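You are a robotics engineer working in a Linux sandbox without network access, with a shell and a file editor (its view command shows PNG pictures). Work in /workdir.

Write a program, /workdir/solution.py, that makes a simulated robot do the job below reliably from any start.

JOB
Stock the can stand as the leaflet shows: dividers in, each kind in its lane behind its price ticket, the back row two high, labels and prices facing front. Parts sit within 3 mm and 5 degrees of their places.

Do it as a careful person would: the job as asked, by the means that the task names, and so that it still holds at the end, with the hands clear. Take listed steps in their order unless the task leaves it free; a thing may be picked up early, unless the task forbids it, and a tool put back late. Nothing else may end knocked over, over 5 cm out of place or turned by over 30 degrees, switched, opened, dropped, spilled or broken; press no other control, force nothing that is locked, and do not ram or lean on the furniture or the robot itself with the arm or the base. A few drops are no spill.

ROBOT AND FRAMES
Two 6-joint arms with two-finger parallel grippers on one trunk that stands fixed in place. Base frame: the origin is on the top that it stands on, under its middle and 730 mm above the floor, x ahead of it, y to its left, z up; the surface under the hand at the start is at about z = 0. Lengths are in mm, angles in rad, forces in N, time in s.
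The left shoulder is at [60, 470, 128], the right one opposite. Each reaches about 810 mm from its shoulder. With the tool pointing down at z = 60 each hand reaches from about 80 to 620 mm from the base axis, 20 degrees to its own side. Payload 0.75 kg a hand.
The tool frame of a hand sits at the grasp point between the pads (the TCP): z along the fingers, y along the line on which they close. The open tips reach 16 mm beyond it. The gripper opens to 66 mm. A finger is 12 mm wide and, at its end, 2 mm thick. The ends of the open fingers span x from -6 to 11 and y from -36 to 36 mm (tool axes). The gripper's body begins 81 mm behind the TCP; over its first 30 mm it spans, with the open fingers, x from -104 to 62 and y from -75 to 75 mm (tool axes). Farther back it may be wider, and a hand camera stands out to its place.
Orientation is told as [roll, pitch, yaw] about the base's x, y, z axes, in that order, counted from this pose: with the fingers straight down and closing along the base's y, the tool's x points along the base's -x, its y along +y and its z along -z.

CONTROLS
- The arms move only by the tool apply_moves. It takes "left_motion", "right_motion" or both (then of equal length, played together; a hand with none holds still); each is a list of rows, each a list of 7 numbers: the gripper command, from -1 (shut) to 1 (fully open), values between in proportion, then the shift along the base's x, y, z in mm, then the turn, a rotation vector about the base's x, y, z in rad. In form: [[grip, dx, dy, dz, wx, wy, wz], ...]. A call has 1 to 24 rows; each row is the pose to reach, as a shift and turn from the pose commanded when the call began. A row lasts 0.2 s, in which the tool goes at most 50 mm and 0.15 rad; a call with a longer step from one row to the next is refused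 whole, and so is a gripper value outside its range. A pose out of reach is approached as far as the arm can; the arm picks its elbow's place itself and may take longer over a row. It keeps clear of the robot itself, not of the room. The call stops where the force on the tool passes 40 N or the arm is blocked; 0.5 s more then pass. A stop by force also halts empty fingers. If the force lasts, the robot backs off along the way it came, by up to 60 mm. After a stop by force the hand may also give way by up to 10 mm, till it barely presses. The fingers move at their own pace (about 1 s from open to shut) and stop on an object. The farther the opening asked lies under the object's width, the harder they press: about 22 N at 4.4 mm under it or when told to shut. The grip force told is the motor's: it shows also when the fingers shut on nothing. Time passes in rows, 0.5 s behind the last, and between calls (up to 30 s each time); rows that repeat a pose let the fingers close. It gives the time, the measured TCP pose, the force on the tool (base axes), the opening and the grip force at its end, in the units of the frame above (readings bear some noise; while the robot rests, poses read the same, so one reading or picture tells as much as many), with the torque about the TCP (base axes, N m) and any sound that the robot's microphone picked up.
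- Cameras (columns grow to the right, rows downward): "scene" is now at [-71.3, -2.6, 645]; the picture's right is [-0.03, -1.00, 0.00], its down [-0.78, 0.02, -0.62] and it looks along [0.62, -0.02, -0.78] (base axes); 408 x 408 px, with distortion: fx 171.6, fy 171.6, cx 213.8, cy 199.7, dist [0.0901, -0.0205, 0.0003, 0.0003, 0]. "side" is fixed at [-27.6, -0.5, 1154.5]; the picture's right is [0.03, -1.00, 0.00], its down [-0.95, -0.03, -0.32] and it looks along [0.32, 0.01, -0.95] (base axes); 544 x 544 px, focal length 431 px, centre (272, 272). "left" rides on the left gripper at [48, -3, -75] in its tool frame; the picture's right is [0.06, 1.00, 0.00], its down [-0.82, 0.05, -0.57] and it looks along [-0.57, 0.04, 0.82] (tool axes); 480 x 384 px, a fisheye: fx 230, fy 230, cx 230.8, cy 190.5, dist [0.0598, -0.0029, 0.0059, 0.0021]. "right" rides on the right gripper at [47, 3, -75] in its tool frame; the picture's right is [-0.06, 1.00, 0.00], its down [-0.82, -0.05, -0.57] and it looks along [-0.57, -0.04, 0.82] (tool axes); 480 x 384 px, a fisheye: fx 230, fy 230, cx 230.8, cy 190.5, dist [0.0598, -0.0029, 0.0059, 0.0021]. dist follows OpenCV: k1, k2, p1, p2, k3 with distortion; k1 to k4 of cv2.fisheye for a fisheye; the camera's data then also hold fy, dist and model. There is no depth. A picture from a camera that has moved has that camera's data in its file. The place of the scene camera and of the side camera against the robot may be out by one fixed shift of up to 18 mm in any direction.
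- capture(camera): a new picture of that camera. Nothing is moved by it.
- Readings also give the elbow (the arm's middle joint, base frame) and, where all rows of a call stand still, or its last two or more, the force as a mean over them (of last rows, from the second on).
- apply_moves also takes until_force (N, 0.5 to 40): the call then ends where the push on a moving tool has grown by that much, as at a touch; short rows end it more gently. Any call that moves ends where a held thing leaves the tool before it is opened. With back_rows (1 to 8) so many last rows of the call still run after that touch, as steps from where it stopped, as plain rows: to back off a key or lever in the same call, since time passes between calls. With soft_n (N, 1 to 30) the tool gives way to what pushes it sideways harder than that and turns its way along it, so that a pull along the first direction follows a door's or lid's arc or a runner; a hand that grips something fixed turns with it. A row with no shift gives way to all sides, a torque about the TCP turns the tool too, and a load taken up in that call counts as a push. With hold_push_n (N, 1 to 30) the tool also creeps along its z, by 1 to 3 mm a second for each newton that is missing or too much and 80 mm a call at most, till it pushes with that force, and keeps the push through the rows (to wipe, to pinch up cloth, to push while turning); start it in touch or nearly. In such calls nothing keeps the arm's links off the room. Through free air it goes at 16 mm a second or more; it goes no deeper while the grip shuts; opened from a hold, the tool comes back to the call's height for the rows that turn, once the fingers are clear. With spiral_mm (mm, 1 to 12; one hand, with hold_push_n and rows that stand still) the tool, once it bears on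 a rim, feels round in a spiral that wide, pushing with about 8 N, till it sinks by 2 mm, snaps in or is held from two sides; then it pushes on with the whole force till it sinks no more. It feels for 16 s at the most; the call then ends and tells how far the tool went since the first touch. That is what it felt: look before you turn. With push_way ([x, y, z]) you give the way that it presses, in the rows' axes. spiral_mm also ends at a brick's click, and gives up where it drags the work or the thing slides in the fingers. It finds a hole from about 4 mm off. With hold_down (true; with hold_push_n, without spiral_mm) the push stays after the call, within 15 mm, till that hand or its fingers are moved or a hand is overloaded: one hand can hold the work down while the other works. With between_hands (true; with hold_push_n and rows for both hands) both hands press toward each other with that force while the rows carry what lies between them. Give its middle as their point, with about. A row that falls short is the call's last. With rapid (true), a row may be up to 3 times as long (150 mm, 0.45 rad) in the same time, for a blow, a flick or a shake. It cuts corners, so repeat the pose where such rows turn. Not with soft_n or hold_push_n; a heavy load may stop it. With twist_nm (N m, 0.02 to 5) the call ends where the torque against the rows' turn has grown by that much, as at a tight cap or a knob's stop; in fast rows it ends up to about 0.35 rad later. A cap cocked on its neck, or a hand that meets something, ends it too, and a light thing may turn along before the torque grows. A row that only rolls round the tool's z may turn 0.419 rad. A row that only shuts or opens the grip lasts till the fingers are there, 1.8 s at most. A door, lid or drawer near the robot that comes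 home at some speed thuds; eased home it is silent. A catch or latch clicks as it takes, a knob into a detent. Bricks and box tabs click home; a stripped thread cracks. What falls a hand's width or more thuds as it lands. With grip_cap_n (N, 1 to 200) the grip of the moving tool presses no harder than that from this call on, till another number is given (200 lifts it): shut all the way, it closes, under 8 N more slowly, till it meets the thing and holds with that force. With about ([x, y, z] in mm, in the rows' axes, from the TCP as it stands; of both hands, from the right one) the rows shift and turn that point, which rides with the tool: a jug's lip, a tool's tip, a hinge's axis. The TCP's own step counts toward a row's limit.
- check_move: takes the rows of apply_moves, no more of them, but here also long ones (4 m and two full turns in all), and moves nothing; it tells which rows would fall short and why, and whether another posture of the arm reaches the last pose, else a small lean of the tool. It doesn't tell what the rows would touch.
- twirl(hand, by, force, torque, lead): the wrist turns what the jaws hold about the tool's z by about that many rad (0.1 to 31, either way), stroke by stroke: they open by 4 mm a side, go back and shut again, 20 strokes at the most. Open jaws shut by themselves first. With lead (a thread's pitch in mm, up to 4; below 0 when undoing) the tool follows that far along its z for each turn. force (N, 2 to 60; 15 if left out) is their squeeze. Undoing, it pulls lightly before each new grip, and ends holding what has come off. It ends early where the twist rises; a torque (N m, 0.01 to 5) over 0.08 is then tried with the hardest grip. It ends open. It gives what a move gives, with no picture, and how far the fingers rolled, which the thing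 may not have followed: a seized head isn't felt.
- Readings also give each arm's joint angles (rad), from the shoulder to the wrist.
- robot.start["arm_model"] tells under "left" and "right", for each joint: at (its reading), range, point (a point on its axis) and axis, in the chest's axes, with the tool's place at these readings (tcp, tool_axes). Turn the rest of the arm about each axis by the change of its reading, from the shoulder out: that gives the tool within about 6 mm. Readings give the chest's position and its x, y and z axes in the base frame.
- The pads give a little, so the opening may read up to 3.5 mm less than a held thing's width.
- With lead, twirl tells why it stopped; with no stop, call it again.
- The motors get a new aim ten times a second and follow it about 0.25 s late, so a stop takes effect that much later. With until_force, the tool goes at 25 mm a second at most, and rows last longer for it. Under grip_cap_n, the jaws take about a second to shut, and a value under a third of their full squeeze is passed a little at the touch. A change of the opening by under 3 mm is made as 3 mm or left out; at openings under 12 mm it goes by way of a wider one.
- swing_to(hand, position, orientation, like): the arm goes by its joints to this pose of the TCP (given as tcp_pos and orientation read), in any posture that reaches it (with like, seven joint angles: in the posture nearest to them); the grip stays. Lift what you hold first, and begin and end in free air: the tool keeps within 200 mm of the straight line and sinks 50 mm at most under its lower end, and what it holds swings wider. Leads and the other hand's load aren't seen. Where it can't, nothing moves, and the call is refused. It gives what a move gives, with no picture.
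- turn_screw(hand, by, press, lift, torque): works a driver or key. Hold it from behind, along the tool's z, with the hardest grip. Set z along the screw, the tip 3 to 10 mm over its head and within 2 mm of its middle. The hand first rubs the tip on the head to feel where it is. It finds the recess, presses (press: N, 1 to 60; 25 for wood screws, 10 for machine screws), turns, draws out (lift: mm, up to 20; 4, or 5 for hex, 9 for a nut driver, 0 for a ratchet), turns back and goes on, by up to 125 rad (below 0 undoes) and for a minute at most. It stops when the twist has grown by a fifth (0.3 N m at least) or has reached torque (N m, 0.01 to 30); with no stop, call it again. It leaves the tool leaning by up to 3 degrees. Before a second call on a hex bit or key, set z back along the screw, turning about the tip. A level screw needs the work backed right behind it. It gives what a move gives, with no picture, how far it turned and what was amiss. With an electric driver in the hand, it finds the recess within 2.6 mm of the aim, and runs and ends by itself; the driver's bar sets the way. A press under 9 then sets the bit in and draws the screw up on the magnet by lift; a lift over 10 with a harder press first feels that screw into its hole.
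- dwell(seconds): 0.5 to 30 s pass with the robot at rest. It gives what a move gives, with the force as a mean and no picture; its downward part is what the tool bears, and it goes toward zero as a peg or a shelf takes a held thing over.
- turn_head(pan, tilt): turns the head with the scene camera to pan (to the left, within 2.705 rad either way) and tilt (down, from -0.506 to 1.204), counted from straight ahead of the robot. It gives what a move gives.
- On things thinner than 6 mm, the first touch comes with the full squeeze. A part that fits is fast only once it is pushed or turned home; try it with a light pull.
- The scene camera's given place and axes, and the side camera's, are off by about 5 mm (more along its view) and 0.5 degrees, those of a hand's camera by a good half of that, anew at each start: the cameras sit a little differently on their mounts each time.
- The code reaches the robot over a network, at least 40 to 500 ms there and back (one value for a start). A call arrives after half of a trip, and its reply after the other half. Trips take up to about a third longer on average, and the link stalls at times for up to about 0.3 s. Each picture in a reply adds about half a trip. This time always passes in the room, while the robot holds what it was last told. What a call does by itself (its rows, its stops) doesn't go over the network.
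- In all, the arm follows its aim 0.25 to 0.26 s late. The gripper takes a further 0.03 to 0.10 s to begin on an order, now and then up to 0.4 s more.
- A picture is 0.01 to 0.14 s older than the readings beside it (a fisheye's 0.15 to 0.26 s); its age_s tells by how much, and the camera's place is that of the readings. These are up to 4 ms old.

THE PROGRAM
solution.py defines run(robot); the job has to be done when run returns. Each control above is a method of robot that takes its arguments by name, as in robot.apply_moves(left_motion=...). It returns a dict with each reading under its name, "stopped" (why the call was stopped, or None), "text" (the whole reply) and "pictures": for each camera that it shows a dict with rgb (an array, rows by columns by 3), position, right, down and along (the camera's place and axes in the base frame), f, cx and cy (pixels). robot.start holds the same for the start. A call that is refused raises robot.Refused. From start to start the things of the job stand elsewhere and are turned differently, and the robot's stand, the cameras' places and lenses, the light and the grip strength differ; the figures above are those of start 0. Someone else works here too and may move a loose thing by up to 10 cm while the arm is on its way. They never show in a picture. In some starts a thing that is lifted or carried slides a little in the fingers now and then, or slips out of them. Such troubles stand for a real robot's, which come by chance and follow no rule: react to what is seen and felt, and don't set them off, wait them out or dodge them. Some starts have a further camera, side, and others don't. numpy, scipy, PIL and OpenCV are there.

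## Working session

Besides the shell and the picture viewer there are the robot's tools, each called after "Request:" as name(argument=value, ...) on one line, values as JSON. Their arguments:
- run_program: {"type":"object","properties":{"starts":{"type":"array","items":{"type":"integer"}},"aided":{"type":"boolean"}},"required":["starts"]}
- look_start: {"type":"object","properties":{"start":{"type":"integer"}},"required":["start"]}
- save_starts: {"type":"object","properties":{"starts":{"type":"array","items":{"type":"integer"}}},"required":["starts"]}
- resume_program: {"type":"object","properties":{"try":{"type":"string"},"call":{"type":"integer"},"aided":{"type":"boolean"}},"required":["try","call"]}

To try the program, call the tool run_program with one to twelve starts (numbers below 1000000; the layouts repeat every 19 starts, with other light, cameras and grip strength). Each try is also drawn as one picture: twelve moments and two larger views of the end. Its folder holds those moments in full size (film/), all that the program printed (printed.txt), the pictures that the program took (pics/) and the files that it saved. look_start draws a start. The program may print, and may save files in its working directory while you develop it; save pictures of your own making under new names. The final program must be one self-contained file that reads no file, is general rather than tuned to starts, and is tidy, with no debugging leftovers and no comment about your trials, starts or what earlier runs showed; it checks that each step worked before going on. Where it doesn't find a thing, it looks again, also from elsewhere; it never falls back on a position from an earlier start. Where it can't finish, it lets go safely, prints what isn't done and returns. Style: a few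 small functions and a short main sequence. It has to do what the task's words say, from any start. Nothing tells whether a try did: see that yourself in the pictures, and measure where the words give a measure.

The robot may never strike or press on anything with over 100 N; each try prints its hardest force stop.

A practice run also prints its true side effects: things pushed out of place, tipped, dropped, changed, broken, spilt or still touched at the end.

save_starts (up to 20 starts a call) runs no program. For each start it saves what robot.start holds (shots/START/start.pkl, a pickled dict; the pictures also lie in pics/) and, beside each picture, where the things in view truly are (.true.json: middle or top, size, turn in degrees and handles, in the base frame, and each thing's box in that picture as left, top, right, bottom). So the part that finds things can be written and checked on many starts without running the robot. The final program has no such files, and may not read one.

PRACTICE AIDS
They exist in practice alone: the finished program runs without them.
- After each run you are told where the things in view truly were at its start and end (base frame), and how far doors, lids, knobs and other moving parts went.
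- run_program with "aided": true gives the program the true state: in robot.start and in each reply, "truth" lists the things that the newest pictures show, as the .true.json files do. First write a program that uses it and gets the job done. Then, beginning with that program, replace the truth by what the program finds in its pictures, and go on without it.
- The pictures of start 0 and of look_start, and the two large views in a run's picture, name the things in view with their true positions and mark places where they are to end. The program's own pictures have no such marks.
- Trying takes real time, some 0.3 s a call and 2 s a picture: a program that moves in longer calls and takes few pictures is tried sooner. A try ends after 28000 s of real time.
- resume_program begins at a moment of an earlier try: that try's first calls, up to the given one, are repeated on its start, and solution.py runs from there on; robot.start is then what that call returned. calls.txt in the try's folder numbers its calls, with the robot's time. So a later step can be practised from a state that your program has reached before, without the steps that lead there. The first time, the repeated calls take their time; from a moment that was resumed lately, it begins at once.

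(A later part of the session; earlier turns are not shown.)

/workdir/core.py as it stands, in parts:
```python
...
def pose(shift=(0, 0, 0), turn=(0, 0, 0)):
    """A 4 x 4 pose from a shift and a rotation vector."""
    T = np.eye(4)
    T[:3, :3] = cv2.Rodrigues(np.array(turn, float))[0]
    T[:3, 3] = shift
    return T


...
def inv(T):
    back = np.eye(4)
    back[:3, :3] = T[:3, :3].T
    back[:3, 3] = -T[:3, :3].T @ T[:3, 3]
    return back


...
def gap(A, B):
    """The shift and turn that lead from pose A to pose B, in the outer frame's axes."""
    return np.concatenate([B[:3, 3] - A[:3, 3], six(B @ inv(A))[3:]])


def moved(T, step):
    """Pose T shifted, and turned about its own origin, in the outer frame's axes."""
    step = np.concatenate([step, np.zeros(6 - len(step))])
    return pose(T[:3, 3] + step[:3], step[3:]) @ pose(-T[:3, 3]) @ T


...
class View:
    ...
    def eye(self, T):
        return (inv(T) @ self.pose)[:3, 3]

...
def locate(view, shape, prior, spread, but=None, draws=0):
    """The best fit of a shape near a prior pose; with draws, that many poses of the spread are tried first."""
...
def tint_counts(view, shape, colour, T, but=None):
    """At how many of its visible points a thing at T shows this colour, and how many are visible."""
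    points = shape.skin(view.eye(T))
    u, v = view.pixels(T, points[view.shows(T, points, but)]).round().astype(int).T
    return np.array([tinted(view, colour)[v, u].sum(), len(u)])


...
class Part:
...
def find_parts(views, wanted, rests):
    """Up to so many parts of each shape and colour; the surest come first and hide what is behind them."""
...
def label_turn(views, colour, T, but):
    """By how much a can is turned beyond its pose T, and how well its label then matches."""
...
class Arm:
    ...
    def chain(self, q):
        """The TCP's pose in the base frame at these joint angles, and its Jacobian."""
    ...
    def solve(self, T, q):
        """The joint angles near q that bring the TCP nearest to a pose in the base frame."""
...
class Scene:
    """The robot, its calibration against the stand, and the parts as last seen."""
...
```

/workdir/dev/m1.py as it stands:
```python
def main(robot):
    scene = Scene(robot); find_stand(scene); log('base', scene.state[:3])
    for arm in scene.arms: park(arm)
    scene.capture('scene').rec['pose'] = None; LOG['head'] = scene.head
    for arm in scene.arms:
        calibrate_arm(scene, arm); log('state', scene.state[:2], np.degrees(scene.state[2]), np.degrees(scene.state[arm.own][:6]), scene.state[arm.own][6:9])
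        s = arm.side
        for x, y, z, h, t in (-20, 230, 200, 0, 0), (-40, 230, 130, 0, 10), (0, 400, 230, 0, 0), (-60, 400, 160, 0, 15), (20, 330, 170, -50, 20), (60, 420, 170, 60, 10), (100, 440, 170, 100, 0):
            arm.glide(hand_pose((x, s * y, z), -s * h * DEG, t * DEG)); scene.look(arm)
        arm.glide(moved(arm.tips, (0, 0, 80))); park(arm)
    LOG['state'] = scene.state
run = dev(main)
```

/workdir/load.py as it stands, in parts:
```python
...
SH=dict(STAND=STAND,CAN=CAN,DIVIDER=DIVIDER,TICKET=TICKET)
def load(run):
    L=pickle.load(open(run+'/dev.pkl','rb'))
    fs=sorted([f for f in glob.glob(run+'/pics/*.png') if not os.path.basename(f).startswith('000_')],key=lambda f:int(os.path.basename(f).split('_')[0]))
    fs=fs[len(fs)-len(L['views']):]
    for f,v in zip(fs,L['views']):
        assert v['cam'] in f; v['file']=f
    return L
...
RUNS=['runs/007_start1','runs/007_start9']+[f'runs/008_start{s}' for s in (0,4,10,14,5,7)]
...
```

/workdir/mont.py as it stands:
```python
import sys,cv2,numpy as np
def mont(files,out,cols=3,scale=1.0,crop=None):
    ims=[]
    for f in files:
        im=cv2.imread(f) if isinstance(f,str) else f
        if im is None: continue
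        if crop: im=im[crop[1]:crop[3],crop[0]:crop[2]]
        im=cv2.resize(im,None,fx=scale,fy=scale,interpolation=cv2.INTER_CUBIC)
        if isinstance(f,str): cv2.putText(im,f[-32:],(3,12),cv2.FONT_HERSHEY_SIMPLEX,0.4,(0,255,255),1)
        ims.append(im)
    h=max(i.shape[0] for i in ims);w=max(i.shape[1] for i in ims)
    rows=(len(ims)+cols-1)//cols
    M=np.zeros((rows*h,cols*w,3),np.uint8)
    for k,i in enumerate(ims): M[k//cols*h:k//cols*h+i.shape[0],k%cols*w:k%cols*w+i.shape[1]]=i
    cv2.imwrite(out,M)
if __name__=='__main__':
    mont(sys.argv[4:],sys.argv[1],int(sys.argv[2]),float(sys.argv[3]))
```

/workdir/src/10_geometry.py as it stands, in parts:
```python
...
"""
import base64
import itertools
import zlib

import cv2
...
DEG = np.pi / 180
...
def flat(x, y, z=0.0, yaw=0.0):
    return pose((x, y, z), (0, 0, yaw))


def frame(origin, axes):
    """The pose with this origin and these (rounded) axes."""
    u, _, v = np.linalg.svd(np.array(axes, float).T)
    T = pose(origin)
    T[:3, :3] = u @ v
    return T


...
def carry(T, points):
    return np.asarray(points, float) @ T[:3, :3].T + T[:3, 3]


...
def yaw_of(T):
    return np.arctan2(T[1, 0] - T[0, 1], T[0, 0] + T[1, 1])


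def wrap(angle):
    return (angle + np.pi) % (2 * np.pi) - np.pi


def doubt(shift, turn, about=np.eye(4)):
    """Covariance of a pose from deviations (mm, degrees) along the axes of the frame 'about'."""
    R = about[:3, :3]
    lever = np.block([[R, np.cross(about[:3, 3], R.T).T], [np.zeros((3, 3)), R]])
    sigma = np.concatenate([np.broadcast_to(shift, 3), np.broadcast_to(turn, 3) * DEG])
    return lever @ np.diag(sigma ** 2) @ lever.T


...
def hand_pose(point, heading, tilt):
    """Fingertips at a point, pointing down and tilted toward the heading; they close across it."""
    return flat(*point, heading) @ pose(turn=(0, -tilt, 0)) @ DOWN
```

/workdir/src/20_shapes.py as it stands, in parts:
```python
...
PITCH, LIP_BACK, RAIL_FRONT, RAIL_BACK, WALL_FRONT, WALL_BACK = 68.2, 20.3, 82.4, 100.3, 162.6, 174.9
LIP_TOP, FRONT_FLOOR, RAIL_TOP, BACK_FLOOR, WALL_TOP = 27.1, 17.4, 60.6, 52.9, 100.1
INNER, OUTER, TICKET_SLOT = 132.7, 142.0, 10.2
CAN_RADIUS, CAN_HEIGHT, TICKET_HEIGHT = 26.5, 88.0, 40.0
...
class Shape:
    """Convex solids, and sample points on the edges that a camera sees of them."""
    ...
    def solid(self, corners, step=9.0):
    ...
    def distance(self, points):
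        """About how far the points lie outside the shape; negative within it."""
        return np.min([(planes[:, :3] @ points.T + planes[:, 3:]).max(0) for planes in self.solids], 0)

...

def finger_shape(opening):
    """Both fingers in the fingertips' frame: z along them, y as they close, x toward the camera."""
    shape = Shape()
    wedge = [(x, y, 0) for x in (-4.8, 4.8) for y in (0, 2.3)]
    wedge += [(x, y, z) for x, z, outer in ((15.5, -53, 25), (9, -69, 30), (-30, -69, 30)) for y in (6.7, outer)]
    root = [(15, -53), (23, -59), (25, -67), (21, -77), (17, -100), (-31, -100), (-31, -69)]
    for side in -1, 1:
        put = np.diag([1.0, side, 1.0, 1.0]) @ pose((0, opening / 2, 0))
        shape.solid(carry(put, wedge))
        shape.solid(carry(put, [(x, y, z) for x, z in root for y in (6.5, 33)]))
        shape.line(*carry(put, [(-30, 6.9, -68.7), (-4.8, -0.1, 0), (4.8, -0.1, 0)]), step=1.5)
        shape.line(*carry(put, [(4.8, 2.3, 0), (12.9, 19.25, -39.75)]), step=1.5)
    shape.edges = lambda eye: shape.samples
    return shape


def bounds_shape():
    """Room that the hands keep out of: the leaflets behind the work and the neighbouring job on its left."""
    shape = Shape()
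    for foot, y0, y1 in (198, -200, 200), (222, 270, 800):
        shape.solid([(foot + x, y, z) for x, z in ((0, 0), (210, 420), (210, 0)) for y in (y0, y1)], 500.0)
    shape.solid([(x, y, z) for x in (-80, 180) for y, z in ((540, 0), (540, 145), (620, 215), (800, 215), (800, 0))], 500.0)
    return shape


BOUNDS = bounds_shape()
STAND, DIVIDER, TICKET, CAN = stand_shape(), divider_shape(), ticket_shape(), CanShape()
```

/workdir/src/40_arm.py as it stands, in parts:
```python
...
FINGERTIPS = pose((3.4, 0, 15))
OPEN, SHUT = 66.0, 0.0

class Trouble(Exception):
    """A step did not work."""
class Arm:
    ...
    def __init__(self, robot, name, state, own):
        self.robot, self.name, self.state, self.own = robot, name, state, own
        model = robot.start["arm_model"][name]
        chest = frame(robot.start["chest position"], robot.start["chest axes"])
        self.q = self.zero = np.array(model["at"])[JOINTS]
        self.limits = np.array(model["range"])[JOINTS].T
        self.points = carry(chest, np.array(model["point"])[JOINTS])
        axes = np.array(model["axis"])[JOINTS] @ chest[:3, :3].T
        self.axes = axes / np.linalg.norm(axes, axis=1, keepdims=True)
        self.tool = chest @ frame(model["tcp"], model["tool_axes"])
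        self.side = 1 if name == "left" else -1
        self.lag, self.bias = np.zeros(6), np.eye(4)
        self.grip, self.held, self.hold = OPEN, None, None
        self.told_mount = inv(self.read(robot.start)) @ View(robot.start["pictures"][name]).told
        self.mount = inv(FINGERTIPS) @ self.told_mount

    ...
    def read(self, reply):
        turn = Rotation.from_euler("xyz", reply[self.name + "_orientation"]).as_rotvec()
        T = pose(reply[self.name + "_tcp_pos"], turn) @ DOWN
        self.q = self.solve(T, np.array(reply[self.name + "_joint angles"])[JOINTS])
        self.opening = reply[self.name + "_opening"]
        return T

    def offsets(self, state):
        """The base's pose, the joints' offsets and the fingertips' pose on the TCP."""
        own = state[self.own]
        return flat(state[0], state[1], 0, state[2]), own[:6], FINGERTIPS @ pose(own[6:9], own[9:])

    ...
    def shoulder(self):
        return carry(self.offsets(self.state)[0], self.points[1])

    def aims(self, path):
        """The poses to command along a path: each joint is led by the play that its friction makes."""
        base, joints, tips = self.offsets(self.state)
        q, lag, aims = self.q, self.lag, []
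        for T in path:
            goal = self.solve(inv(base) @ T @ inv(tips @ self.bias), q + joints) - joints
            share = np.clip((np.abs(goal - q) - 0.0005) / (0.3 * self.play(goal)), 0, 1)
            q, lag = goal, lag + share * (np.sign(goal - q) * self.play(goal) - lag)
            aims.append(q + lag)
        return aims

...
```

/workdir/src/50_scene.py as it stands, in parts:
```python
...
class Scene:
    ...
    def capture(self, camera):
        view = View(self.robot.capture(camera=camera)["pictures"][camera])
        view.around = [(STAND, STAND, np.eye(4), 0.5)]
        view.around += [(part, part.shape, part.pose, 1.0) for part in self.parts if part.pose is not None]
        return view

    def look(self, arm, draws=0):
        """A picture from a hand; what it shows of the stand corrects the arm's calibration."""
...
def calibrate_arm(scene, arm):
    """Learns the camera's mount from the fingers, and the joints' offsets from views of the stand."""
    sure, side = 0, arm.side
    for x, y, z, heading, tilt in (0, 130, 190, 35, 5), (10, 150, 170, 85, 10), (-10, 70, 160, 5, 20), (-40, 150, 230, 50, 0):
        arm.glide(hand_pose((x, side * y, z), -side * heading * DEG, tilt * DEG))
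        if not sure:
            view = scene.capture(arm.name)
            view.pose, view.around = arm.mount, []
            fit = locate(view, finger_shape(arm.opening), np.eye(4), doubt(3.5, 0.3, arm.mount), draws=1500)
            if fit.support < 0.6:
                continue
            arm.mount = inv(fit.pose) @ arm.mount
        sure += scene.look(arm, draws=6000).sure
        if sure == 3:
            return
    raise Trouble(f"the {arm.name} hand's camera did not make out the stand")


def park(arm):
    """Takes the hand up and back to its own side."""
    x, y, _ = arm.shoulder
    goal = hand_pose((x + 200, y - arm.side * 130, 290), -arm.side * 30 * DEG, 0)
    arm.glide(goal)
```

```bash
cd /workdir && python3 - <<'E'
import pickle
LAB=pickle.load(open('lab.pkl','rb'))
open('src/36_inks.py','w').write('\nLABELS = {\n'+''.join('    "%s": (\n'%c+''.join('        "%s",\n'%r for r in LAB[c])+'    ),\n' for c in LAB)+'}\n')
E
cat > t7.py <<'E'
from load import *
import types,sys
np.set_printoptions(precision=1)
def arms(L):
    st=dict(L['start']); st['pictures']=pickle.load(open('shots/0/start.pkl','rb'))['pictures']
    R=types.SimpleNamespace(start=st); return Scene(R)
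def lags(L):
    sc=arms(L); out={}
    for arm in sc.arms:
        cmd=arm.chain(arm.q)[0]; rows=[]
        for m in L['moves']:
            if m['arm']!=arm.name: continue
            cmd=moved(cmd,gap(arm.chain(m['q0']+m['lag0'])[0],arm.chain(m['aims'][-1])[0]))
            qc=arm.solve(cmd,m['q']); seq=np.array([m['q0']+m['lag0']]+list(m['aims']))
            T,J=arm.chain(m['q']); lever=np.linalg.norm((T[:3,3]-arm.points[1])[:2])
            rows.append((qc-m['q'],m['q']-m['q0'],seq[-1]-seq[max(0,len(seq)-3)],lever,J[2],m))
        out[arm.name]=rows
    return out
if __name__=='__main__':
  for run in RUNS[:2]:
    for name,rows in lags(load(run)).items():
        print(run,name)
        for lag,dq,last,lever,Jz,m in rows: print('%4.0f'%lever,'lag',lag*1000,'last',(last*1000).round(),'dq',(dq[1:3]*1000).round())
        break
E
python3 t7.py
```

```text
runs/007_start1 left
 242 lag [-2.4  8.5 -7.1  0.6 -4.1 -2.8] last [226.  52. -17.   0. -19.  20.] dq [-2. 38.]
 419 lag [ -2.    5.6 -16.4   1.2  -2.4  -2.4] last [  80.  174. -123.  -14.  -73.   57.] dq [ 515. -211.]
 433 lag [ 1.3 -0.3 -2.3 -8.5  1.7  4.1] last [ -25.   26.    6.   45.  -16. -259.] dq [-12.  59.]
 483 lag [ -3.8   3.8 -19.8   8.8   7.6  -2.7] last [ 43.  67. -87. -60.  74. 276.] dq [ 200. -181.]
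 352 lag [-14.8 -26.8   4.   13.5   4.7 -17.1] last [-157. -127.   85.  120.  110. -135.] dq [-362.  285.]
 332 lag [ -1.3 -24.9   7.2   3.6 -11.6   0.6] last [  90.  -44.  217. -109. -233.  132.] dq [-86. 337.]
 260 lag [ -9.1  -9.5 -14.3   8.2   4.3  -9.5] last [-230.  -17.  -95.   33.  156. -232.] dq [-224. -128.]
 204 lag [-0.1 -5.5  3.5 -0.8 -6.9 -0.7] last [ 212. -214.  320. -137. -224.  243.] dq [-350.  488.]
 307 lag [-7.5  1.8 -7.7  7.4 -7.8 -2. ] last [   6.  135. -131.  -15.   70.  216.] dq [ 540. -410.]
 308 lag [  0.8  10.5 -15.7  -4.4   3.8   3.1] last [ -71.   45.  -45.   51.   64. -316.] dq [-68.  35.]
 345 lag [  9.1   0.9  -5.1 -14.9  -6.9   2.3] last [   6.   42.  -49.  -47.   20. -188.] dq [ 197. -214.]
 346 lag [  6.2   0.5  -4.1 -10.3  -8.4   4.3] last [  -0.   35. -182.    0.  179.    3.] dq [  19. -267.]
 247 lag [  1.5 -16.1   4.9  -4.    8.    6.4] last [ 99. -46.   9.  -7.  31. 318.] dq [-326.  173.]
runs/007_start9 left
 243 lag [ 6.9  4.7 -4.   1.5 -6.5  6.3] last [229.  54. -23.  -0. -15.  20.] dq [ 6. 22.]
 440 lag [ 0.4  4.2 -8.3  3.  -9.1 -0.1] last [  74.  176. -149.  -14.  -46.   53.] dq [ 586. -313.]
 433 lag [  0.5 -30.6  -5.1  -5.8   4.1   0.7] last [ -39.  -14.   32.   44.  -28. -278.] dq [-81. 186.]
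 487 lag [ -2.4  -0.2 -11.2   7.8   3.3  -1.9] last [ 44.  64. -88. -62.  76. 278.] dq [ 188. -217.]
 353 lag [ -8.8 -28.1   4.    9.4   6.7  -8.7] last [-160. -130.   97.  129.  102. -138.] dq [-370.  319.]
 333 lag [ -4.1 -24.6   5.2   3.1  -8.9  -5.9] last [  92.  -42.  214. -112. -227.  139.] dq [-85. 334.]
 261 lag [-13.1 -16.4  -7.1  10.6   1.4 -12.5] last [-236.  -17.  -95.   35.  157. -240.] dq [-222. -132.]
 203 lag [-9.8 -6.4  2.1  3.7 -6.8 -8.4] last [ 220. -217.  322. -138. -223.  254.] dq [-354.  495.]
 306 lag [ -5.3   4.2 -11.7   2.6  -5.6   2.7] last [   5.  136. -132.  -14.   70.  216.] dq [ 537. -409.]
 309 lag [ -1.4   8.7 -12.3  -2.1   6.4  -3.1] last [ -71.   46.  -46.   51.   64. -317.] dq [-63.  18.]
 344 lag [ 10.5  -0.   -3.3 -13.8  -9.4   4.7] last [   7.   39.  -44.  -49.   19. -188.] dq [ 192. -199.]
 350 lag [  8.   -0.5  -8.4 -13.   -2.    4.4] last [  -0.   34. -181.    0.  178.    2.] dq [  19. -259.]
 246 lag [  5.3 -15.1   4.   -4.    6.    6. ] last [ 99. -50.  10.  -9.  33. 319.] dq [-350.  189.]
```

```bash
cd /workdir && cat > t8.py <<'E'
from t7 import *
from scipy.optimize import least_squares
def prep(runs):
    D=[]
    for run in runs:
        L=load(run); sc=arms(L); lg=lags(L)
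        for arm in sc.arms:
            rows=[]
            for lag,dq,last,lever,Jz,m in lg[arm.name]:
                q=m['q']; T,J=arm.chain(q); w=(T@pose((0,0,-200)))[:3,3]
                # horizontal levers of TCP and wrist about each joint
                lt=-J[2]; lw=-np.array([ (J[:3,j]+np.cross(J[3:,j],w-T[:3,3]))[2] for j in range(6)])
                rows.append((lag,np.array([m['q0']+m['lag0']]+list(m['aims'])),np.linalg.inv(J),lt,lw,m))
            D.append(rows)
    return D
if __name__=='__main__':
    D=prep(RUNS)
    X=[[] for _ in range(6)]
    # unknown cartesian offset per arm-run; linear LS
    A=[];b=[];tag=[]
    nf=5
    for k,rows in enumerate(D):
        for lag,seq,Ji,lt,lw,m in rows:
            for j in range(6):
                tail=seq[-1,j]-seq[max(0,len(seq)-4),j]; 
                if abs(tail)<0.04 or np.sign(seq[-1,j]-seq[-2,j])!=np.sign(tail): continue
                s=np.sign(tail); r=np.zeros(6*nf+6*len(D))
                r[j*nf:(j+1)*nf]=s,s*abs(lt[j]+lw[j])/1000,lt[j]/500,lw[j]/500,1
                r[6*nf+6*k:6*nf+6*k+6]=Ji[j]*np.r_[1000,1000,1000,1,1,1]
                A.append(r);b.append(lag[j]*1000);tag.append(j)
    A=np.array(A);b=np.array(b);tag=np.array(tag)
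    x=np.linalg.solve(A.T@A+0.05*np.eye(A.shape[1]),A.T@b); r=b-A@x
    for j in range(6): print(j,(tag==j).sum(),x[j*nf:(j+1)*nf],'rms %.1f'%r[tag==j].std())
    print(x[6*nf:].reshape(-1,6)[:6])
E
python3 t8.py
```

```text
0 159 [ 2.   0.   0.   0.  -2.9] rms 5.7
1 176 [  5.9  13.3  19.1 -47.3   4.1] rms 4.0
2 171 [-15.1  37.1 -47.9  20.9  25.7] rms 4.9
3 124 [  6.1 -21.1  90.6  -0.9   1.1] rms 5.5
4 174 [  4.  -13.7  41.5  -0.9 -16.2] rms 5.5
5 182 [3.5 0.  0.  0.  1.1] rms 5.3
[[  0.9   0.1   1.9   6.3   4.1  -1.4]
 [  2.   -0.3   0.5  -7.3   6.3   1.9]
 [  0.7   0.4   2.3   5.4   3.2  -2.2]
 [  1.1  -0.2   0.4  -5.6   8.5   1.7]
 [  1.5   0.4   2.9   5.3   2.6  -2.9]
 [  1.6   1.7   0.  -10.7   3.5   5.4]]
```

```bash
cd /workdir && sed -i 's/np.linalg.inv(J),lt,lw,m))/np.linalg.inv(J)@np.block([[np.eye(3),np.zeros((3,3))],[np.zeros((3,3)),T[:3,:3]]]),lt,lw,m))/' t8.py && python3 t8.py
```

```text
0 159 [ 3.3  0.   0.   0.  -2. ] rms 3.8
1 176 [  6.1  13.9 -12.3 -15.1   2.9] rms 3.2
2 171 [ 4.5  5.7 -0.3 -4.4  3.3] rms 3.9
3 124 [ 3.9  1.7  7.   0.  -0.5] rms 2.6
4 174 [ 4.6 -6.4  7.6 -0.  -6. ] rms 3.6
5 182 [ 4.8  0.   0.   0.  -1.1] rms 3.7
[[ 0.6 -0.4 -1.1 -1.1 10.8 -0.8]
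 [ 1.7  0.7 -2.3 -0.7 12.8  0.5]
 [ 0.2 -0.3 -0.7  1.6  9.6 -0.5]
 [ 1.3 -0.2 -2.6  3.1 15.3  2.5]
 [ 0.9  0.  -0.6  0.4 11.3 -0.5]
 [ 1.6  2.  -2.9  7.  10.9 -2.7]]
```

```bash
cd /workdir && python3 - <<'E'
p='/workdir/src/10_geometry.py'; s=open(p).read()
s=s.replace("import base64\nimport itertools\nimport zlib\n","import functools\nimport itertools\n")
s+='''

def heading_of(tips):
    return np.arctan2(tips[1, 1], tips[0, 1]) - np.pi / 2


def raised(T, height):
    return moved(T, (0, 0, height))


def between(A, B, pace):
    """Poses on the straight way from A to B, about 'pace' mm apart."""
    step = gap(A, B)
    count = int(max(np.linalg.norm(step[:3]) / pace, np.linalg.norm(step[3:]) / 0.12)) + 1
    return [moved(A, step * (i + 1) / count) for i in range(count)]
'''
open(p,'w').write(s)

p='/workdir/src/20_shapes.py'; s=open(p).read()
s=s.replace("def finger_shape(opening):","@functools.cache\ndef finger_shape(opening):")
s=s.replace('''def bounds_shape():''','''@functools.cache
def hand_points(opening):
    """Points all over the fingers, the gripper's body and its camera, in the fingertips' frame."""
    body = Shape()
    for xs, ys, zs in ((-107, 59), (-75, 75), (-96, -130)), ((30, 60), (-24, 24), (-83, -130)):
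        body.solid(list(itertools.product(xs, ys, zs)), 25.0)
    return np.concatenate([finger_shape(opening).shell, body.shell])


def bounds_shape():''')
open(p,'w').write(s)

p='/workdir/src/40_arm.py'; s=open(p).read()
a=s.index("    def aims(self, path):")
s=s[:a]+'''    def joints_along(self, path):
        """The joint readings at which the fingertips are at each pose of a path."""
        base, joints, tips = self.offsets(self.state)
        goals = [self.q]
        for T in path:
            goals.append(self.solve(inv(base) @ T @ inv(tips @ self.bias), goals[-1] + joints) - joints)
        return goals[1:]

    def play(self, q):
        """How far each joint trails its aim because of friction."""
        lever = np.linalg.norm((self.chain(q)[0][:3, 3] - self.points[1])[:2])
        return np.array([2.8, 5 + 0.03 * lever, 3.5 + 0.006 * lever, 2.5, 3, 2.5]) / 1000

    def drive(self, goals, free=True):
        """Takes the joints through their goals, each led by its play."""
        q, lag, aims = self.q, self.lag, []
        for goal in goals:
            play = self.play(goal)
            share = np.clip((np.abs(goal - q) - 0.0003) / (0.2 * play), 0, 1)
            q, lag = goal, lag + share * (np.sign(goal - q) * play - lag)
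            aims.append(q + lag)
        self.command(aims, free=free)

    def command(self, aims, rest=1, free=True):
        """Plays joint aims as rows, and keeps track of how the joints lag."""
        poses = [self.chain(self.q + self.lag)[0]]
        for aim in aims:
            poses += between(poses[-1], self.chain(aim)[0], 48.0)
        poses += [poses[-1]] * rest
        for first in range(0, len(poses) - 1, 24):
            rows = [[self.grip / 33 - 1, *map(float, gap(poses[first], T))] for T in poses[first + 1:first + 25]]
            reply = self.robot.apply_moves(**{self.name + "_motion": rows})
            self.read(reply)
            if reply["stopped"]:
                self.lag = np.zeros(6)
                raise Trouble(f"the {self.name} arm was stopped: {reply['stopped']}")
        self.lag = aims[-1] - self.q
        if free:
            self.lag = np.clip(self.lag, -self.play(self.q), self.play(self.q))

    def glide(self, *goals, pace=30.0, free=True):
        """Moves the fingertips through poses along straight lines, and slows down toward the last."""
        path = [self.tips]
        for goal in goals:
            path += between(path[-1], goal, pace)
        path.insert(-1, moved(path[-2], 0.7 * gap(path[-2], path[-1])))
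        self.drive(self.joints_along(path[1:]), free)

    def nudge(self, shift, turn, point=np.eye(4), free=True):
        """Shifts and turns a frame of the hand a little in the level, with the wrist, whose play is least."""
        base, joints, _ = self.offsets(self.state)
        tcp, jacobian = self.chain(self.q + joints)
        axes = jacobian[3:, 3:].T @ base[:3, :3].T
        flow = np.cross(axes, (self.tips @ point)[:3, 3] - carry(base @ tcp, (0, 0, -WRIST)))
        step = np.linalg.solve(np.vstack([flow[:, :2].T, axes[:, 2]]), [*shift, turn])
        self.drive([self.q + (0, 0, 0, *step)], free)

    def settle(self, goal, within=1.0, point=np.eye(4)):
        """Corrects until the frame 'point' of the hand is that near (mm) to the goal, seen from above."""
        for _ in range(7):
            miss = gap(self.tips @ point, goal)
            if np.hypot(*miss[:2]) > 3.5 or abs(miss[2]) > 3.5 or np.hypot(*miss[3:5]) > 1.5 * DEG:
                self.glide(goal @ inv(point), pace=12.0)
            elif np.hypot(*miss[:2]) > within or abs(miss[5]) > 0.8 * within * DEG:
                self.nudge(miss[:2], miss[5], point)
            else:
                return

    def set_grip(self, opening):
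        if opening != self.grip:
            self.grip = opening
            self.command([self.q + self.lag], rest=2 + int(abs(opening - self.opening) / 13), free=False)
'''
s=s.replace("OPEN, SHUT = 66.0, 0.0","OPEN, SHUT, WRIST = 66.0, 0.0, 200.0")
s=s.replace('''        self.opening = reply[self.name + "_opening"]''','''        self.opening = round(reply[self.name + "_opening"], 1)''')
open(p,'w').write(s)

p='/workdir/src/50_scene.py'; s=open(p).read()
s=s.replace('''        view.around += [(part, part.shape, part.pose, 1.0) for part in self.parts if part.pose is not None]
        return view
''','''        view.around += [(part, part.shape, part.pose, 1.0) for part in self.resting()]
        return view

    def resting(self):
        return [part for part in self.parts if part is not self.left.held and part is not self.right.held]

    def clearance(self, points, but=None):
        """How far these points stay from the table and from all that stands on it."""
        least = points[:, 2].min()
        things = [(STAND, np.eye(4)), (BOUNDS, np.eye(4))]
        for shape, T in things + [(part.shape, part.pose) for part in self.resting() if part is not but]:
            near = ((points - carry(T, shape.middle)) ** 2).sum(1) < (shape.radius + 20) ** 2
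            if near.any():
                least = min(least, shape.distance(carry(inv(T), points[near])).min())
        return least
''')
a=s.index("def park(arm):")
s=s[:a].rstrip()+"\n"
open(p,'w').write(s)
E
cat > src/60_planning.py <<'E'


# ---------------------------------------------------------------- planning

class Handling:
    """How a kind of part is held, looked at and carried."""

    def __init__(self, spot, headings, tilts, width, opening, peek, cruise):
        self.grasps = [(hand_pose(spot, heading * DEG, tilt * DEG), tilt / 25 + max(0, abs(heading) - 60) / 60)
                       for heading in headings for tilt in tilts]
        self.width, self.opening, self.peek, self.cruise = width, opening, peek, cruise


HANDLING = {
    DIVIDER: Handling((9, 0, 64), [0], (20, 30, 40, 50), width=6, opening=18, peek=(25, 55), cruise=70),
    TICKET: Handling((0, 0, 25), (-90, 90), (0, 10, 20), width=3, opening=20, peek=(15, 45), cruise=65),
    CAN: Handling((0, 0, 63), range(-165, 181, 15), (0, 10, 20, 28, 35), width=53, opening=OPEN, peek=(60, 47), cruise=112),
}


def strain(arm, tips):
    """How awkward a pose is for the arm; infinite where it cannot take it."""
    wrist = carry(tips, (0, 0, -WRIST - FINGERTIPS[2, 3])) - arm.shoulder
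    roll = abs(wrap(heading_of(tips) - np.arctan2(wrist[1], wrist[0])))
    if np.linalg.norm(wrist) > 599 or np.hypot(*wrist[:2]) < 105 or roll > 145 * DEG:
        return np.inf
    return (max(0, np.linalg.norm(wrist) - 530) / 35) ** 2 + max(0, 160 - np.hypot(*wrist[:2])) / 30 + roll ** 2 / 6


def grasp_costs(scene, arm, part, T):
    """The cost of each grasp of a part that rests at T."""
    handling, costs = HANDLING[part.shape], []
    for grasp, _ in handling.grasps:
        tips = T @ grasp
        cost = max(strain(arm, tips), strain(arm, raised(tips, max(15, handling.cruise - T[2, 3]))))
        if cost < np.inf:
            room = scene.clearance(carry(tips, hand_points(handling.opening)), part)
            cost += np.inf if room < 1.5 else max(0, 10 - room) ** 2 / 12
        costs.append(cost)
    return np.array(costs)


def stopovers(scene, part):
    """Free places where a part can be put down for a new grip or for the other hand."""
    if part.shape is CAN:
        places = [flat(x, y, 0, yaw * DEG) for x, y in ((-75, 0), (-75, 80), (-75, -80)) for yaw in range(-90, 91, 30)]
    else:
        places = [place for shape, _, place in layout() if shape is part.shape]
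    others = [other for other in scene.parts if other is not part]
    room = 75 if part.shape is CAN else 20
    return [T for T in places if all(np.linalg.norm((other.pose - T)[:2, 3]) > room for other in others)]


def plan(scene, parts, goal):
    """The first leg of the easiest way to bring one of the parts to the goal: part, arm, grasp and target."""
    own = np.array([cost for _, cost in HANDLING[parts[0].shape].grasps])
    taking = {(part, arm): own + grasp_costs(scene, arm, part, part.pose) for part in parts for arm in scene.arms}
    giving = {arm: grasp_costs(scene, arm, parts[0], goal) for arm in scene.arms}
    legs = [(costs + giving[arm], part, arm, goal) for (part, arm), costs in taking.items()]
    if min(leg[0].min() for leg in legs) > 7:
        for stop in stopovers(scene, parts[0]):
            there = {arm: grasp_costs(scene, arm, parts[0], stop) for arm in scene.arms}
            onward = 3 + min((own + there[arm] + giving[arm]).min() for arm in scene.arms)
            legs += [(costs + there[arm] + onward, part, arm, stop) for (part, arm), costs in taking.items()]
    costs, part, arm, target = min(legs, key=lambda leg: leg[0].min())
    if costs.min() == np.inf:
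        raise Trouble(f"no hand can bring a {part} to its place")
    return part, arm, HANDLING[part.shape].grasps[costs.argmin()][0], target


def passable(scene, arm, corners):
    """Whether the hand and its load keep clear on a way, the more so the farther from its ends."""
    points = hand_points(OPEN if arm.grip == OPEN else arm.opening)
    if arm.held:
        points = np.concatenate([points, carry(arm.hold, arm.held.shape.shell)])
    for T in [T for A, B in itertools.pairwise(corners) for T in between(A, B, 15.0)]:
        out = min(np.linalg.norm((T - end)[:2, 3]) for end in (corners[0], corners[-1]))
        low = carry(raised(T, -min(10, 0.3 * out)), points)
        if scene.clearance(low) < min(12, 2 + 0.15 * out) or low[:, 2].min() < min(45, out):
            return False
    return True


def travel(scene, arm, goal):
    """Moves the hand to a pose by the lowest way that is clear, after the other hand has made room."""
    park(scene, scene.right if arm is scene.left else scene.left)
    arm.parked, start = False, arm.tips
    for height in min(start[2, 3], goal[2, 3]) + np.arange(0, 260, 12):
        corners = [raised(T, max(0, height - T[2, 3])) for T in (start, goal)]
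        if abs(wrap(heading_of(goal) - heading_of(start))) > 90 * DEG or abs(heading_of(goal) - heading_of(start)) > np.pi:
            middle = (corners[0] + corners[1])[:3, 3] / 2
            outward = middle - arm.shoulder
            ahead = np.arctan2(outward[1], outward[0])
            heading = ahead + (wrap(heading_of(start) - ahead) + wrap(heading_of(goal) - ahead)) / 2
            corners.insert(1, moved(corners[0], (*(middle - corners[0][:3, 3]), 0, 0, wrap(heading - heading_of(start)))))
        if passable(scene, arm, corners):
            ways = [T for T, before in zip(corners + [goal], [start] + corners) if not np.allclose(T, before)]
            return arm.glide(*ways or [goal])
    raise Trouble(f"the {arm.name} hand has no clear way")


def park(scene, arm):
    """Takes a hand up and back to its own side."""
    if not arm.parked:
        x, y, _ = arm.shoulder
        other = scene.right if arm is scene.left else scene.left
        kept, other.parked = other.parked, True
        travel(scene, arm, hand_pose((x + 190, y - arm.side * 110, 260), -arm.side * 20 * DEG, 0))
        arm.parked, other.parked = True, kept
E
cat > src/70_skills.py <<'E'


# ---------------------------------------------------------------- looking at parts

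def survey(scene, arms):
    """Looks over the table with these hands and notes all parts there that are not yet in their places."""
    scene.parts = [part for part in scene.parts if part.placed or all(part.pose[1, 3] * arm.side < -100 for arm in arms)]
    views = []
    for arm in arms:
        arm.set_grip(OPEN)
        for ahead, y in (130, 220), (220, 220), (310, 230), (370, 390), (280, 400), (190, 400):
            travel(scene, arm, hand_pose((arm.shoulder[0] + ahead, arm.side * y, 215), 0, 0))
            views.append(scene.look(arm))
    wanted = {}
    for shape, colour, _ in layout():
        wanted[shape, colour] = wanted.get((shape, colour), 0) + 1
    for part in scene.parts:
        wanted[part.shape, part.colour] -= 1
    for part in find_parts(views, wanted, standing):
        scene.parts.append(part)
        if part.shape is CAN:
            part.pose = part.pose @ flat(0, 0, 0, label_turn(views, part.colour, part.pose, part)[0])


def sight(view, part, shift, turn):
    """Corrects a resting part's pose from a picture, and tells whether it is seen there."""
    lean = 0.3 if part.shape is CAN else 1.5
    spread = doubt((shift, shift, 1.5), (lean, lean, 0.05 if part.shape is CAN else turn))
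    fit = locate(view, part.shape, part.pose, spread, part, draws=int(150 * shift))
    hits, count = tint_counts(view, part.shape, part.colour, fit.pose, part)
    seen = fit.amount > 10 and fit.support > 0.4 and hits + 3 > 0.4 * count
    if seen:
        part.pose = fit.pose
    return seen


def inspect(scene, arm, part, grasp):
    """Looks at a part from just before its grasp, and notes where it is and which way it faces."""
    back, up = HANDLING[part.shape].peek
    tips = part.pose @ grasp
    arm.set_grip(OPEN)
    travel(scene, arm, moved(tips, carry(flat(0, 0, 0, heading_of(tips)), (-back, 0, up))))
    view = scene.look(arm)
    if not sight(view, part, 4.0, 3.0):
        raise Trouble(f"the {part} is not where it was")
    if part.shape is CAN:
        turn, match = label_turn([view], part.colour, part.pose, part)
        part.pose = flat(*part.pose[:3, 3], yaw_of(part.pose) + turn * (match > 0.5))


def check_hold(scene, arm):
    """Looks at the part in the hand and notes how it sits in the fingers."""
    part = arm.held
    view = scene.look(arm)
    if abs(arm.opening - HANDLING[part.shape].width + 1) > (5 if part.shape is CAN else 1.9):
        raise Trouble(f"the {part} is not in the {arm.name} hand")
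    spread = doubt((1.5, 0.4, 2.0), (0.7, 2.5, 0.3), inv(arm.hold))
    fit = locate(view, part.shape, arm.tips @ arm.hold, spread, part, draws=500)
    if fit.support > 0.35:
        arm.hold = inv(arm.tips) @ fit.pose


# ---------------------------------------------------------------- taking and putting

def take(scene, arm, part, grasp):
    """Grips a part and lifts it out of whatever it stands in."""
    handling = HANDLING[part.shape]
    above = part.shape.shell[:, 2].max() - grasp[2, 3] + 12
    travel(scene, arm, raised(part.pose @ grasp, above))
    if not sight(scene.look(arm), part, 2.0, 1.5):
        raise Trouble(f"the {part} is not where it was")
    tips = flat(*part.pose[:3, 3], yaw_of(part.pose)) @ grasp
    tips[:3, 3] = (part.pose @ grasp)[:3, 3]
    arm.set_grip(handling.opening)
    arm.settle(raised(tips, above), 2.0)
    arm.glide(tips, pace=12.0)
    arm.settle(tips, 0.8)
    arm.set_grip(SHUT)
    arm.held, arm.hold = part, inv(arm.tips) @ part.pose
    arm.hold[1, 3] -= carry(arm.hold, grasp[:3, 3])[1]
    arm.glide(raised(arm.tips, clear_height(scene, part, part.pose, 25) + 8), pace=12.0)
    check_hold(scene, arm)


def clear_height(scene, part, T, least=0):
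    """How far above T a part is clear of the things around it."""
    return next(h for h in range(least, 400, 3) if scene.clearance(carry(raised(T, h), part.shape.shell), part) > 5.5)


def line_up(scene, arm, goal, within):
    """Brings the part in the hand to a pose in free air, by sight."""
    arm.glide(goal @ inv(arm.hold), pace=12.0)
    check_hold(scene, arm)
    arm.settle(goal, within, arm.hold)


def press(arm, goal, depth):
    """Pushes the part down toward a pose and beyond; tells how far above it the part stays."""
    arm.glide(raised(goal, -depth) @ inv(arm.hold), pace=6.0, free=False)
    return (arm.tips @ arm.hold - goal)[2, 3]


def enter_slot(scene, arm, rim, across):
    """Lowers the part onto the rim of its slot and feels to both sides until it sinks in."""
    line_up(scene, arm, raised(rim, 4), 0.35)
    now = arm.tips @ arm.hold
    now[2, 3] = rim[2, 3]
    for side in 0, 1.5, -1.5, 2.5, -2.5, 4, -4:
        if press(arm, moved(now, side * across), 10) < -4:
            return
    raise Trouble(f"the {arm.held} did not go into its slot")


def put(scene, arm, target):
    """Carries the part in the hand to a target, sets it down or into its slot, and lets go."""
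    part = arm.held
    entry = moved(target, (-7, 0, 0)) if part.shape is DIVIDER else target
    over = raised(entry, clear_height(scene, part, entry))
    travel(scene, arm, raised(over, 16) @ inv(arm.hold))
    check_hold(scene, arm)
    if part.shape is CAN:
        arm.glide(over @ inv(arm.hold), pace=12.0)
        arm.settle(over, 1.5, arm.hold)
        line_up(scene, arm, raised(target, 6), 0.6)
    elif part.shape is TICKET:
        enter_slot(scene, arm, raised(target, LIP_TOP - target[2, 3]), np.array([1, 0, 0]))
    else:
        enter_slot(scene, arm, raised(entry, RAIL_TOP - target[2, 3]), np.array([0, 1, 0]))
        press(arm, raised(entry, 30), 0)
        press(arm, raised(moved(target, (2, 0, 0)), 27), 0)
    press(arm, target, 3 if part.shape is CAN else 6)
    let_go(arm)


def let_go(arm):
    """Opens the fingers and draws them up and off the part."""
    part, arm.held = arm.held, None
    part.pose = arm.tips @ arm.hold
    arm.set_grip(HANDLING[part.shape].opening)
    top = carry(part.pose, part.shape.shell)[:, 2].max()
    arm.glide(raised(arm.tips, top + 14 - arm.tips[2, 3]), pace=12.0)
E
cat > src/80_job.py <<'E'


# ---------------------------------------------------------------- the job

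def layout():
    """Shape, colour and place of each part, in the leaflet's order."""
    lanes = [(colour, (1.5 - lane) * PITCH) for lane, colour in enumerate(("blue", "yellow", "red", "green"))]
    front, back = (LIP_BACK + RAIL_FRONT) / 2, (RAIL_BACK + WALL_FRONT) / 2
    places = [(DIVIDER, "white", flat((LIP_BACK + WALL_FRONT) / 2, y, 10)) for y in (-PITCH, 0, PITCH)]
    places += [(TICKET, colour, flat(TICKET_SLOT, y, 15)) for colour, y in lanes]
    for x, z in (back, BACK_FLOOR), (front, FRONT_FLOOR), (back, BACK_FLOOR + CAN_HEIGHT):
        places += [(CAN, colour, flat(x, y, z)) for colour, y in lanes]
    return places


def is_at(part, place):
    miss = gap(part.pose, place)
    return np.hypot(*miss[:2]) < 2.0 and abs(miss[2]) < 2.5 and np.linalg.norm(miss[3:]) < 3 * DEG


def stock(scene, shape, colour, place):
    """Brings one part to its place, and sees that it is there."""
    chosen = None
    for _ in range(5):
        parts = [part for part in scene.parts if (part.shape, part.colour, part.placed) == (shape, colour, False)]
        part, arm, grasp, target = plan(scene, [chosen] if chosen else parts, place)
        known = part.pose
        inspect(scene, arm, part, grasp)
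        if abs(wrap(yaw_of(part.pose) - yaw_of(known))) > 8 * DEG:
            continue
        take(scene, arm, part, grasp)
        put(scene, arm, target)
        inspect(scene, arm, part, grasp)
        chosen = part
        if is_at(part, place):
            part.placed = True
            return
    raise Trouble(f"the {colour} {shape.name} is not in its place")
E
python3 - <<'E'
p='/workdir/src/40_arm.py'; s=open(p).read()
s=s.replace("self.grip, self.held, self.hold = OPEN, None, None","self.grip, self.held, self.hold, self.parked = OPEN, None, None, False")
open(p,'w').write(s)
p='/workdir/src/50_scene.py'; s=open(p).read()
s=s.replace("        arm.glide(hand_pose((x, side * y, z), -side * heading * DEG, tilt * DEG))","        travel(scene, arm, hand_pose((x, side * y, z), -side * heading * DEG, tilt * DEG))")
open(p,'w').write(s)
E
./build.sh dev/m1.py
cat > t9.py <<'E'
# offline dry run of the planner on all layouts
from load import *
import types,time,sys
LAY=pickle.load(open('layouts.pkl','rb'))
def mk(s):
    base,P=LAY[s]; st=pickle.load(open(f'shots/{s}/start.pkl','rb')); sc=Scene(types.SimpleNamespace(start=st)); sc.state[:2]=base[:2,3]
    sc.parts=[Part(SH[n],k,T) for n,k,T in P]
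    def get(k): return [p for p in sc.parts if p.shape is CAN and p.colour==k]
    b,r,y,g=map(get,('blue','red','yellow','green'))
    def add(k,a,b_,c,yaw): sc.parts.append(Part(CAN,k,flat(*(a.pose+b_.pose-c.pose)[:3,3],yaw)))
    b.sort(key=lambda p:p.pose[0,3]); r.sort(key=lambda p:-p.pose[1,3]); y.sort(key=lambda p:p.pose[0,3]); g.sort(key=lambda p:p.pose[0,3])
    add('red',b[0],r[1],r[0],yaw_of(r[1].pose)+.3); add('yellow',y[0],y[1],g[1],yaw_of(y[0].pose)-.3); add('green',g[0],y[1],g[1],yaw_of(g[0].pose)+.3)
    return sc
if __name__=='__main__':
  for s in map(int,sys.argv[1:]) if len(sys.argv)>1 else LAY:
    sc=mk(s); out=[]; t=time.time()
    for shape,colour,place in layout():
        ch=None; o=colour[0]+shape.name[0]
        for i in range(4):
            parts=[p for p in sc.parts if (p.shape,p.colour,p.placed)==(shape,colour,False)]
            try: part,arm,grasp,target=plan(sc,[ch] if ch else parts,place)
            except Trouble: o+=' FAIL'; part=ch or parts[0]; part.pose=place; break
            o+=':%s%.0f/%.0f'%(arm.name[0].upper(),heading_of(grasp)/DEG,np.degrees(np.arccos(-grasp[2,2]))); part.pose=target; ch=part
            if target is place: break
        part.placed=True; out.append(o)
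    print(s,'%.0fs'%(time.time()-t),*out)
E
OMP_NUM_THREADS=1 python3 t9.py
```

```text
0 2s wd:L0/30:R0/30 wd:L0/30 wd:L0/20 bt:R90/20 yt:R90/10 rt:R90/0 gt:R90/0 bc:L-45/20 yc:R45/35 rc:L-75/28 gc:R45/10 bc:L0/0 yc:R60/20 rc:L-60/20 gc:R60/20 bc:L-30/20 yc:R45/35 rc:L-75/35 gc:R45/20
1 4s wd:L0/30:R0/30 wd:L0/30 wd:L0/20 bt:R90/20 yt:R90/10 rt:R90/0 gt:R90/0 bc:L-30/10 yc:R60/35 rc:L-75/35 gc:R45/10 bc:L0/0 yc:R60/20 rc:L-60/28 gc:R60/20 bc:L-45/20 yc:R45/35 rc:L-30/0:R60/28 gc:R45/20
3 4s wd:L0/30:R0/20 wd:L0/30 wd:L0/20 bt:R90/10 yt:R90/0 rt:R90/0 gt:R90/0 bc:L0/10 yc:R60/28 rc:L-90/35 gc:R60/0 bc:L0/0 yc:R60/20 rc:L-60/20 gc:R60/20 bc:L0/20 yc:R75/28 rc:L-45/0:R60/20 gc:R60/0
4 9s wd:L0/30:R0/30 wd:L0/50:R0/30 wd:L0/40 bt:R90/10 yt:R90/0 rt:R90/0 gt:R90/0 bc:L-45/28 yc:R45/20 rc:L-60/10:R45/10 gc:R60/0 bc:L0/35 yc:R30/20 rc:L-60/10:R60/20 gc:R60/20 bc:L0/10:L-45/35 yc:R45/28 rc:L-60/10:R60/20 gc:R45/10
5 7s wd:L0/30:R0/30 wd:L0/30:R0/30 wd:L0/40 bt:R90/10 yt:R90/0 rt:R90/0 gt:R90/0 bc:L-45/28 yc:R45/20 rc:L-60/10:R60/10 gc:R60/0 bc:L-15/20 yc:R30/20 rc:L-45/10:R60/20 gc:R60/20 bc:L-45/20 yc:R45/28 rc:L-60/10:R45/10 gc:R60/0
6 8s wd:L0/30:R0/30 wd:L0/50:R0/30 wd:L0/50 bt:R90/10 yt:R90/0 rt:R90/0 gt:R90/0 bc:L-30/28 yc:R45/28 rc:L-60/10:R45/10 gc:R60/0 bc:L-60/20 yc:R60/20 rc:L-60/10:R60/20 gc:R60/20 bc:L-45/10:L-45/35 yc:R45/28 rc:L0/10:R60/20 gc:R45/10
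7 8s wd:L0/30:R0/30 wd:L0/50 wd:L0/40 bt:R90/10 yt:R90/0 rt:R90/0 gt:R90/0 bc:L-45/28 yc:R45/20 rc:L-60/10:R45/10 gc:R60/0 bc:L-15/20 yc:R30/20 rc:L-60/10:R60/20 gc:R60/20 bc:L45/10:L-45/35 yc:R45/28 rc:L0/10:R60/20 gc:R45/10
8 3s wd:L0/30:R0/50 wd:L0/30 wd:L0/20 bt:R90/20 yt:R90/10 rt:R90/0 gt:R90/0 bc:L-45/20 yc:R60/35 rc:L-75/35 gc:R45/10 bc:L0/10 yc:R60/20 rc:L-60/28 gc:R60/20 bc:L-45/20 yc:R45/35 rc:L-30/0:R45/28 gc:R45/20
9 3s wd:L0/30:R0/50 wd:L0/50 wd:L0/20 bt:R90/10 yt:R90/10 rt:R90/10 gt:R90/0 bc:L-60/20 yc:R60/28 rc:L-75/35 gc:R45/10 bc:L-15/10 yc:R60/20 rc:L-60/28 gc:R60/20 bc:L-45/10 yc:R45/35 rc:L-45/0:R60/20 gc:R45/10
10 7s wd:R0/40 wd:R0/40 wd:R0/50 bt:R90/0 yt:R90/0 rt:R90/0 gt:R90/0 bc:L-45/35 yc:R45/10 rc:L-75/20:R60/0 gc:R60/0 bc:L-15/35 yc:R60/20 rc:L-60/20:R60/20 gc:R30/20 bc:L60/35:R60/35 yc:R45/20 rc:L30/20:R60/10 gc:R60/0
11 5s wd:L0/30:R0/20 wd:L0/40 wd:L0/20 bt:R90/20 yt:R90/10 rt:R90/0 gt:R90/0 bc:L-45/10 yc:R45/28 rc:L-90/35 gc:R45/10 bc:L0/0 yc:R60/20 rc:L-60/0:R60/20 gc:R60/20 bc:L-15/20 yc:R45/35 rc:L-30/0:R60/28 gc:R45/10
12 3s wd:R0/40 wd:L0/30 wd:L0/20 bt:R90/20 yt:R90/10 rt:R90/0 gt:R90/0 bc:L-30/10 yc:R45/28 rc:L-75/35 gc:R45/10 bc:L0/0 yc:R60/20 rc:L-60/28 gc:R60/20 bc:L-30/20 yc:R45/35 rc:L-30/0:R60/28 gc:R45/10
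13 5s wd:L0/30:R0/20 wd:L0/30 wd:L0/20 bt:R90/20 yt:R90/0 rt:R90/0 gt:R90/0 bc:L-45/10 yc:R60/28 rc:L-90/35 gc:R60/0 bc:L0/10 yc:R30/20 rc:L-60/20 gc:R60/20 bc:L-45/0:L-45/20 yc:R45/28 rc:L-60/0:R60/20 gc:R45/10
14 7s wd:L0/30:R0/50 wd:L0/40 wd:L0/30 bt:R90/20 yt:R90/10 rt:R90/0 gt:R90/0 bc:L-45/20 yc:R45/28 rc:L-60/0:R60/20 gc:R45/10 bc:L0/20 yc:R60/20 rc:L-60/28 gc:R60/20 bc:L-15/0:L-45/28 yc:R45/35 rc:L-60/0:R60/28 gc:R45/10
15 5s wd:L0/30:R0/50 wd:L0/30 wd:L0/30 bt:R90/10 yt:R90/0 rt:R90/0 gt:R90/0 bc:L-45/20 yc:R60/28 rc:L-75/35 gc:R45/10 bc:L0/20 yc:R60/20 rc:L-60/28 gc:R60/20 bc:L90/28:L-30/28 yc:R45/35 rc:L45/20:R60/20 gc:R45/10
16 8s wd:L0/30:R0/30 wd:L0/50:R0/30 wd:L0/50 bt:R90/10 yt:R90/0 rt:R90/0 gt:R90/0 bc:L-45/28 yc:R45/20 rc:L-60/10:R60/10 gc:R60/0 bc:L-15/20 yc:R30/20 rc:L-60/10:R60/20 gc:R60/20 bc:L60/20:L-45/35 yc:R30/28 rc:L15/10:R60/20 gc:R60/0
17 3s wd:L0/30:R0/50 wd:L0/40 wd:L0/20 bt:R90/20 yt:R90/10 rt:R90/0 gt:R90/0 bc:L-45/20 yc:R45/35 rc:L-75/35 gc:R45/10 bc:L0/0 yc:R60/20 rc:L-60/28 gc:R60/20 bc:L0/28 yc:R45/35 rc:L-30/0:R60/28 gc:R45/20
18 5s wd:L0/30:R0/50 wd:L0/30 wd:L0/20 bt:R90/20 yt:R90/10 rt:R90/0 gt:R90/0 bc:L-45/20 yc:R60/28 rc:L-90/35 gc:R45/10 bc:L0/0 yc:R60/20 rc:L-60/0:R60/20 gc:R60/20 bc:L15/35 yc:R45/35 rc:L-30/0:R60/28 gc:R45/10
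```

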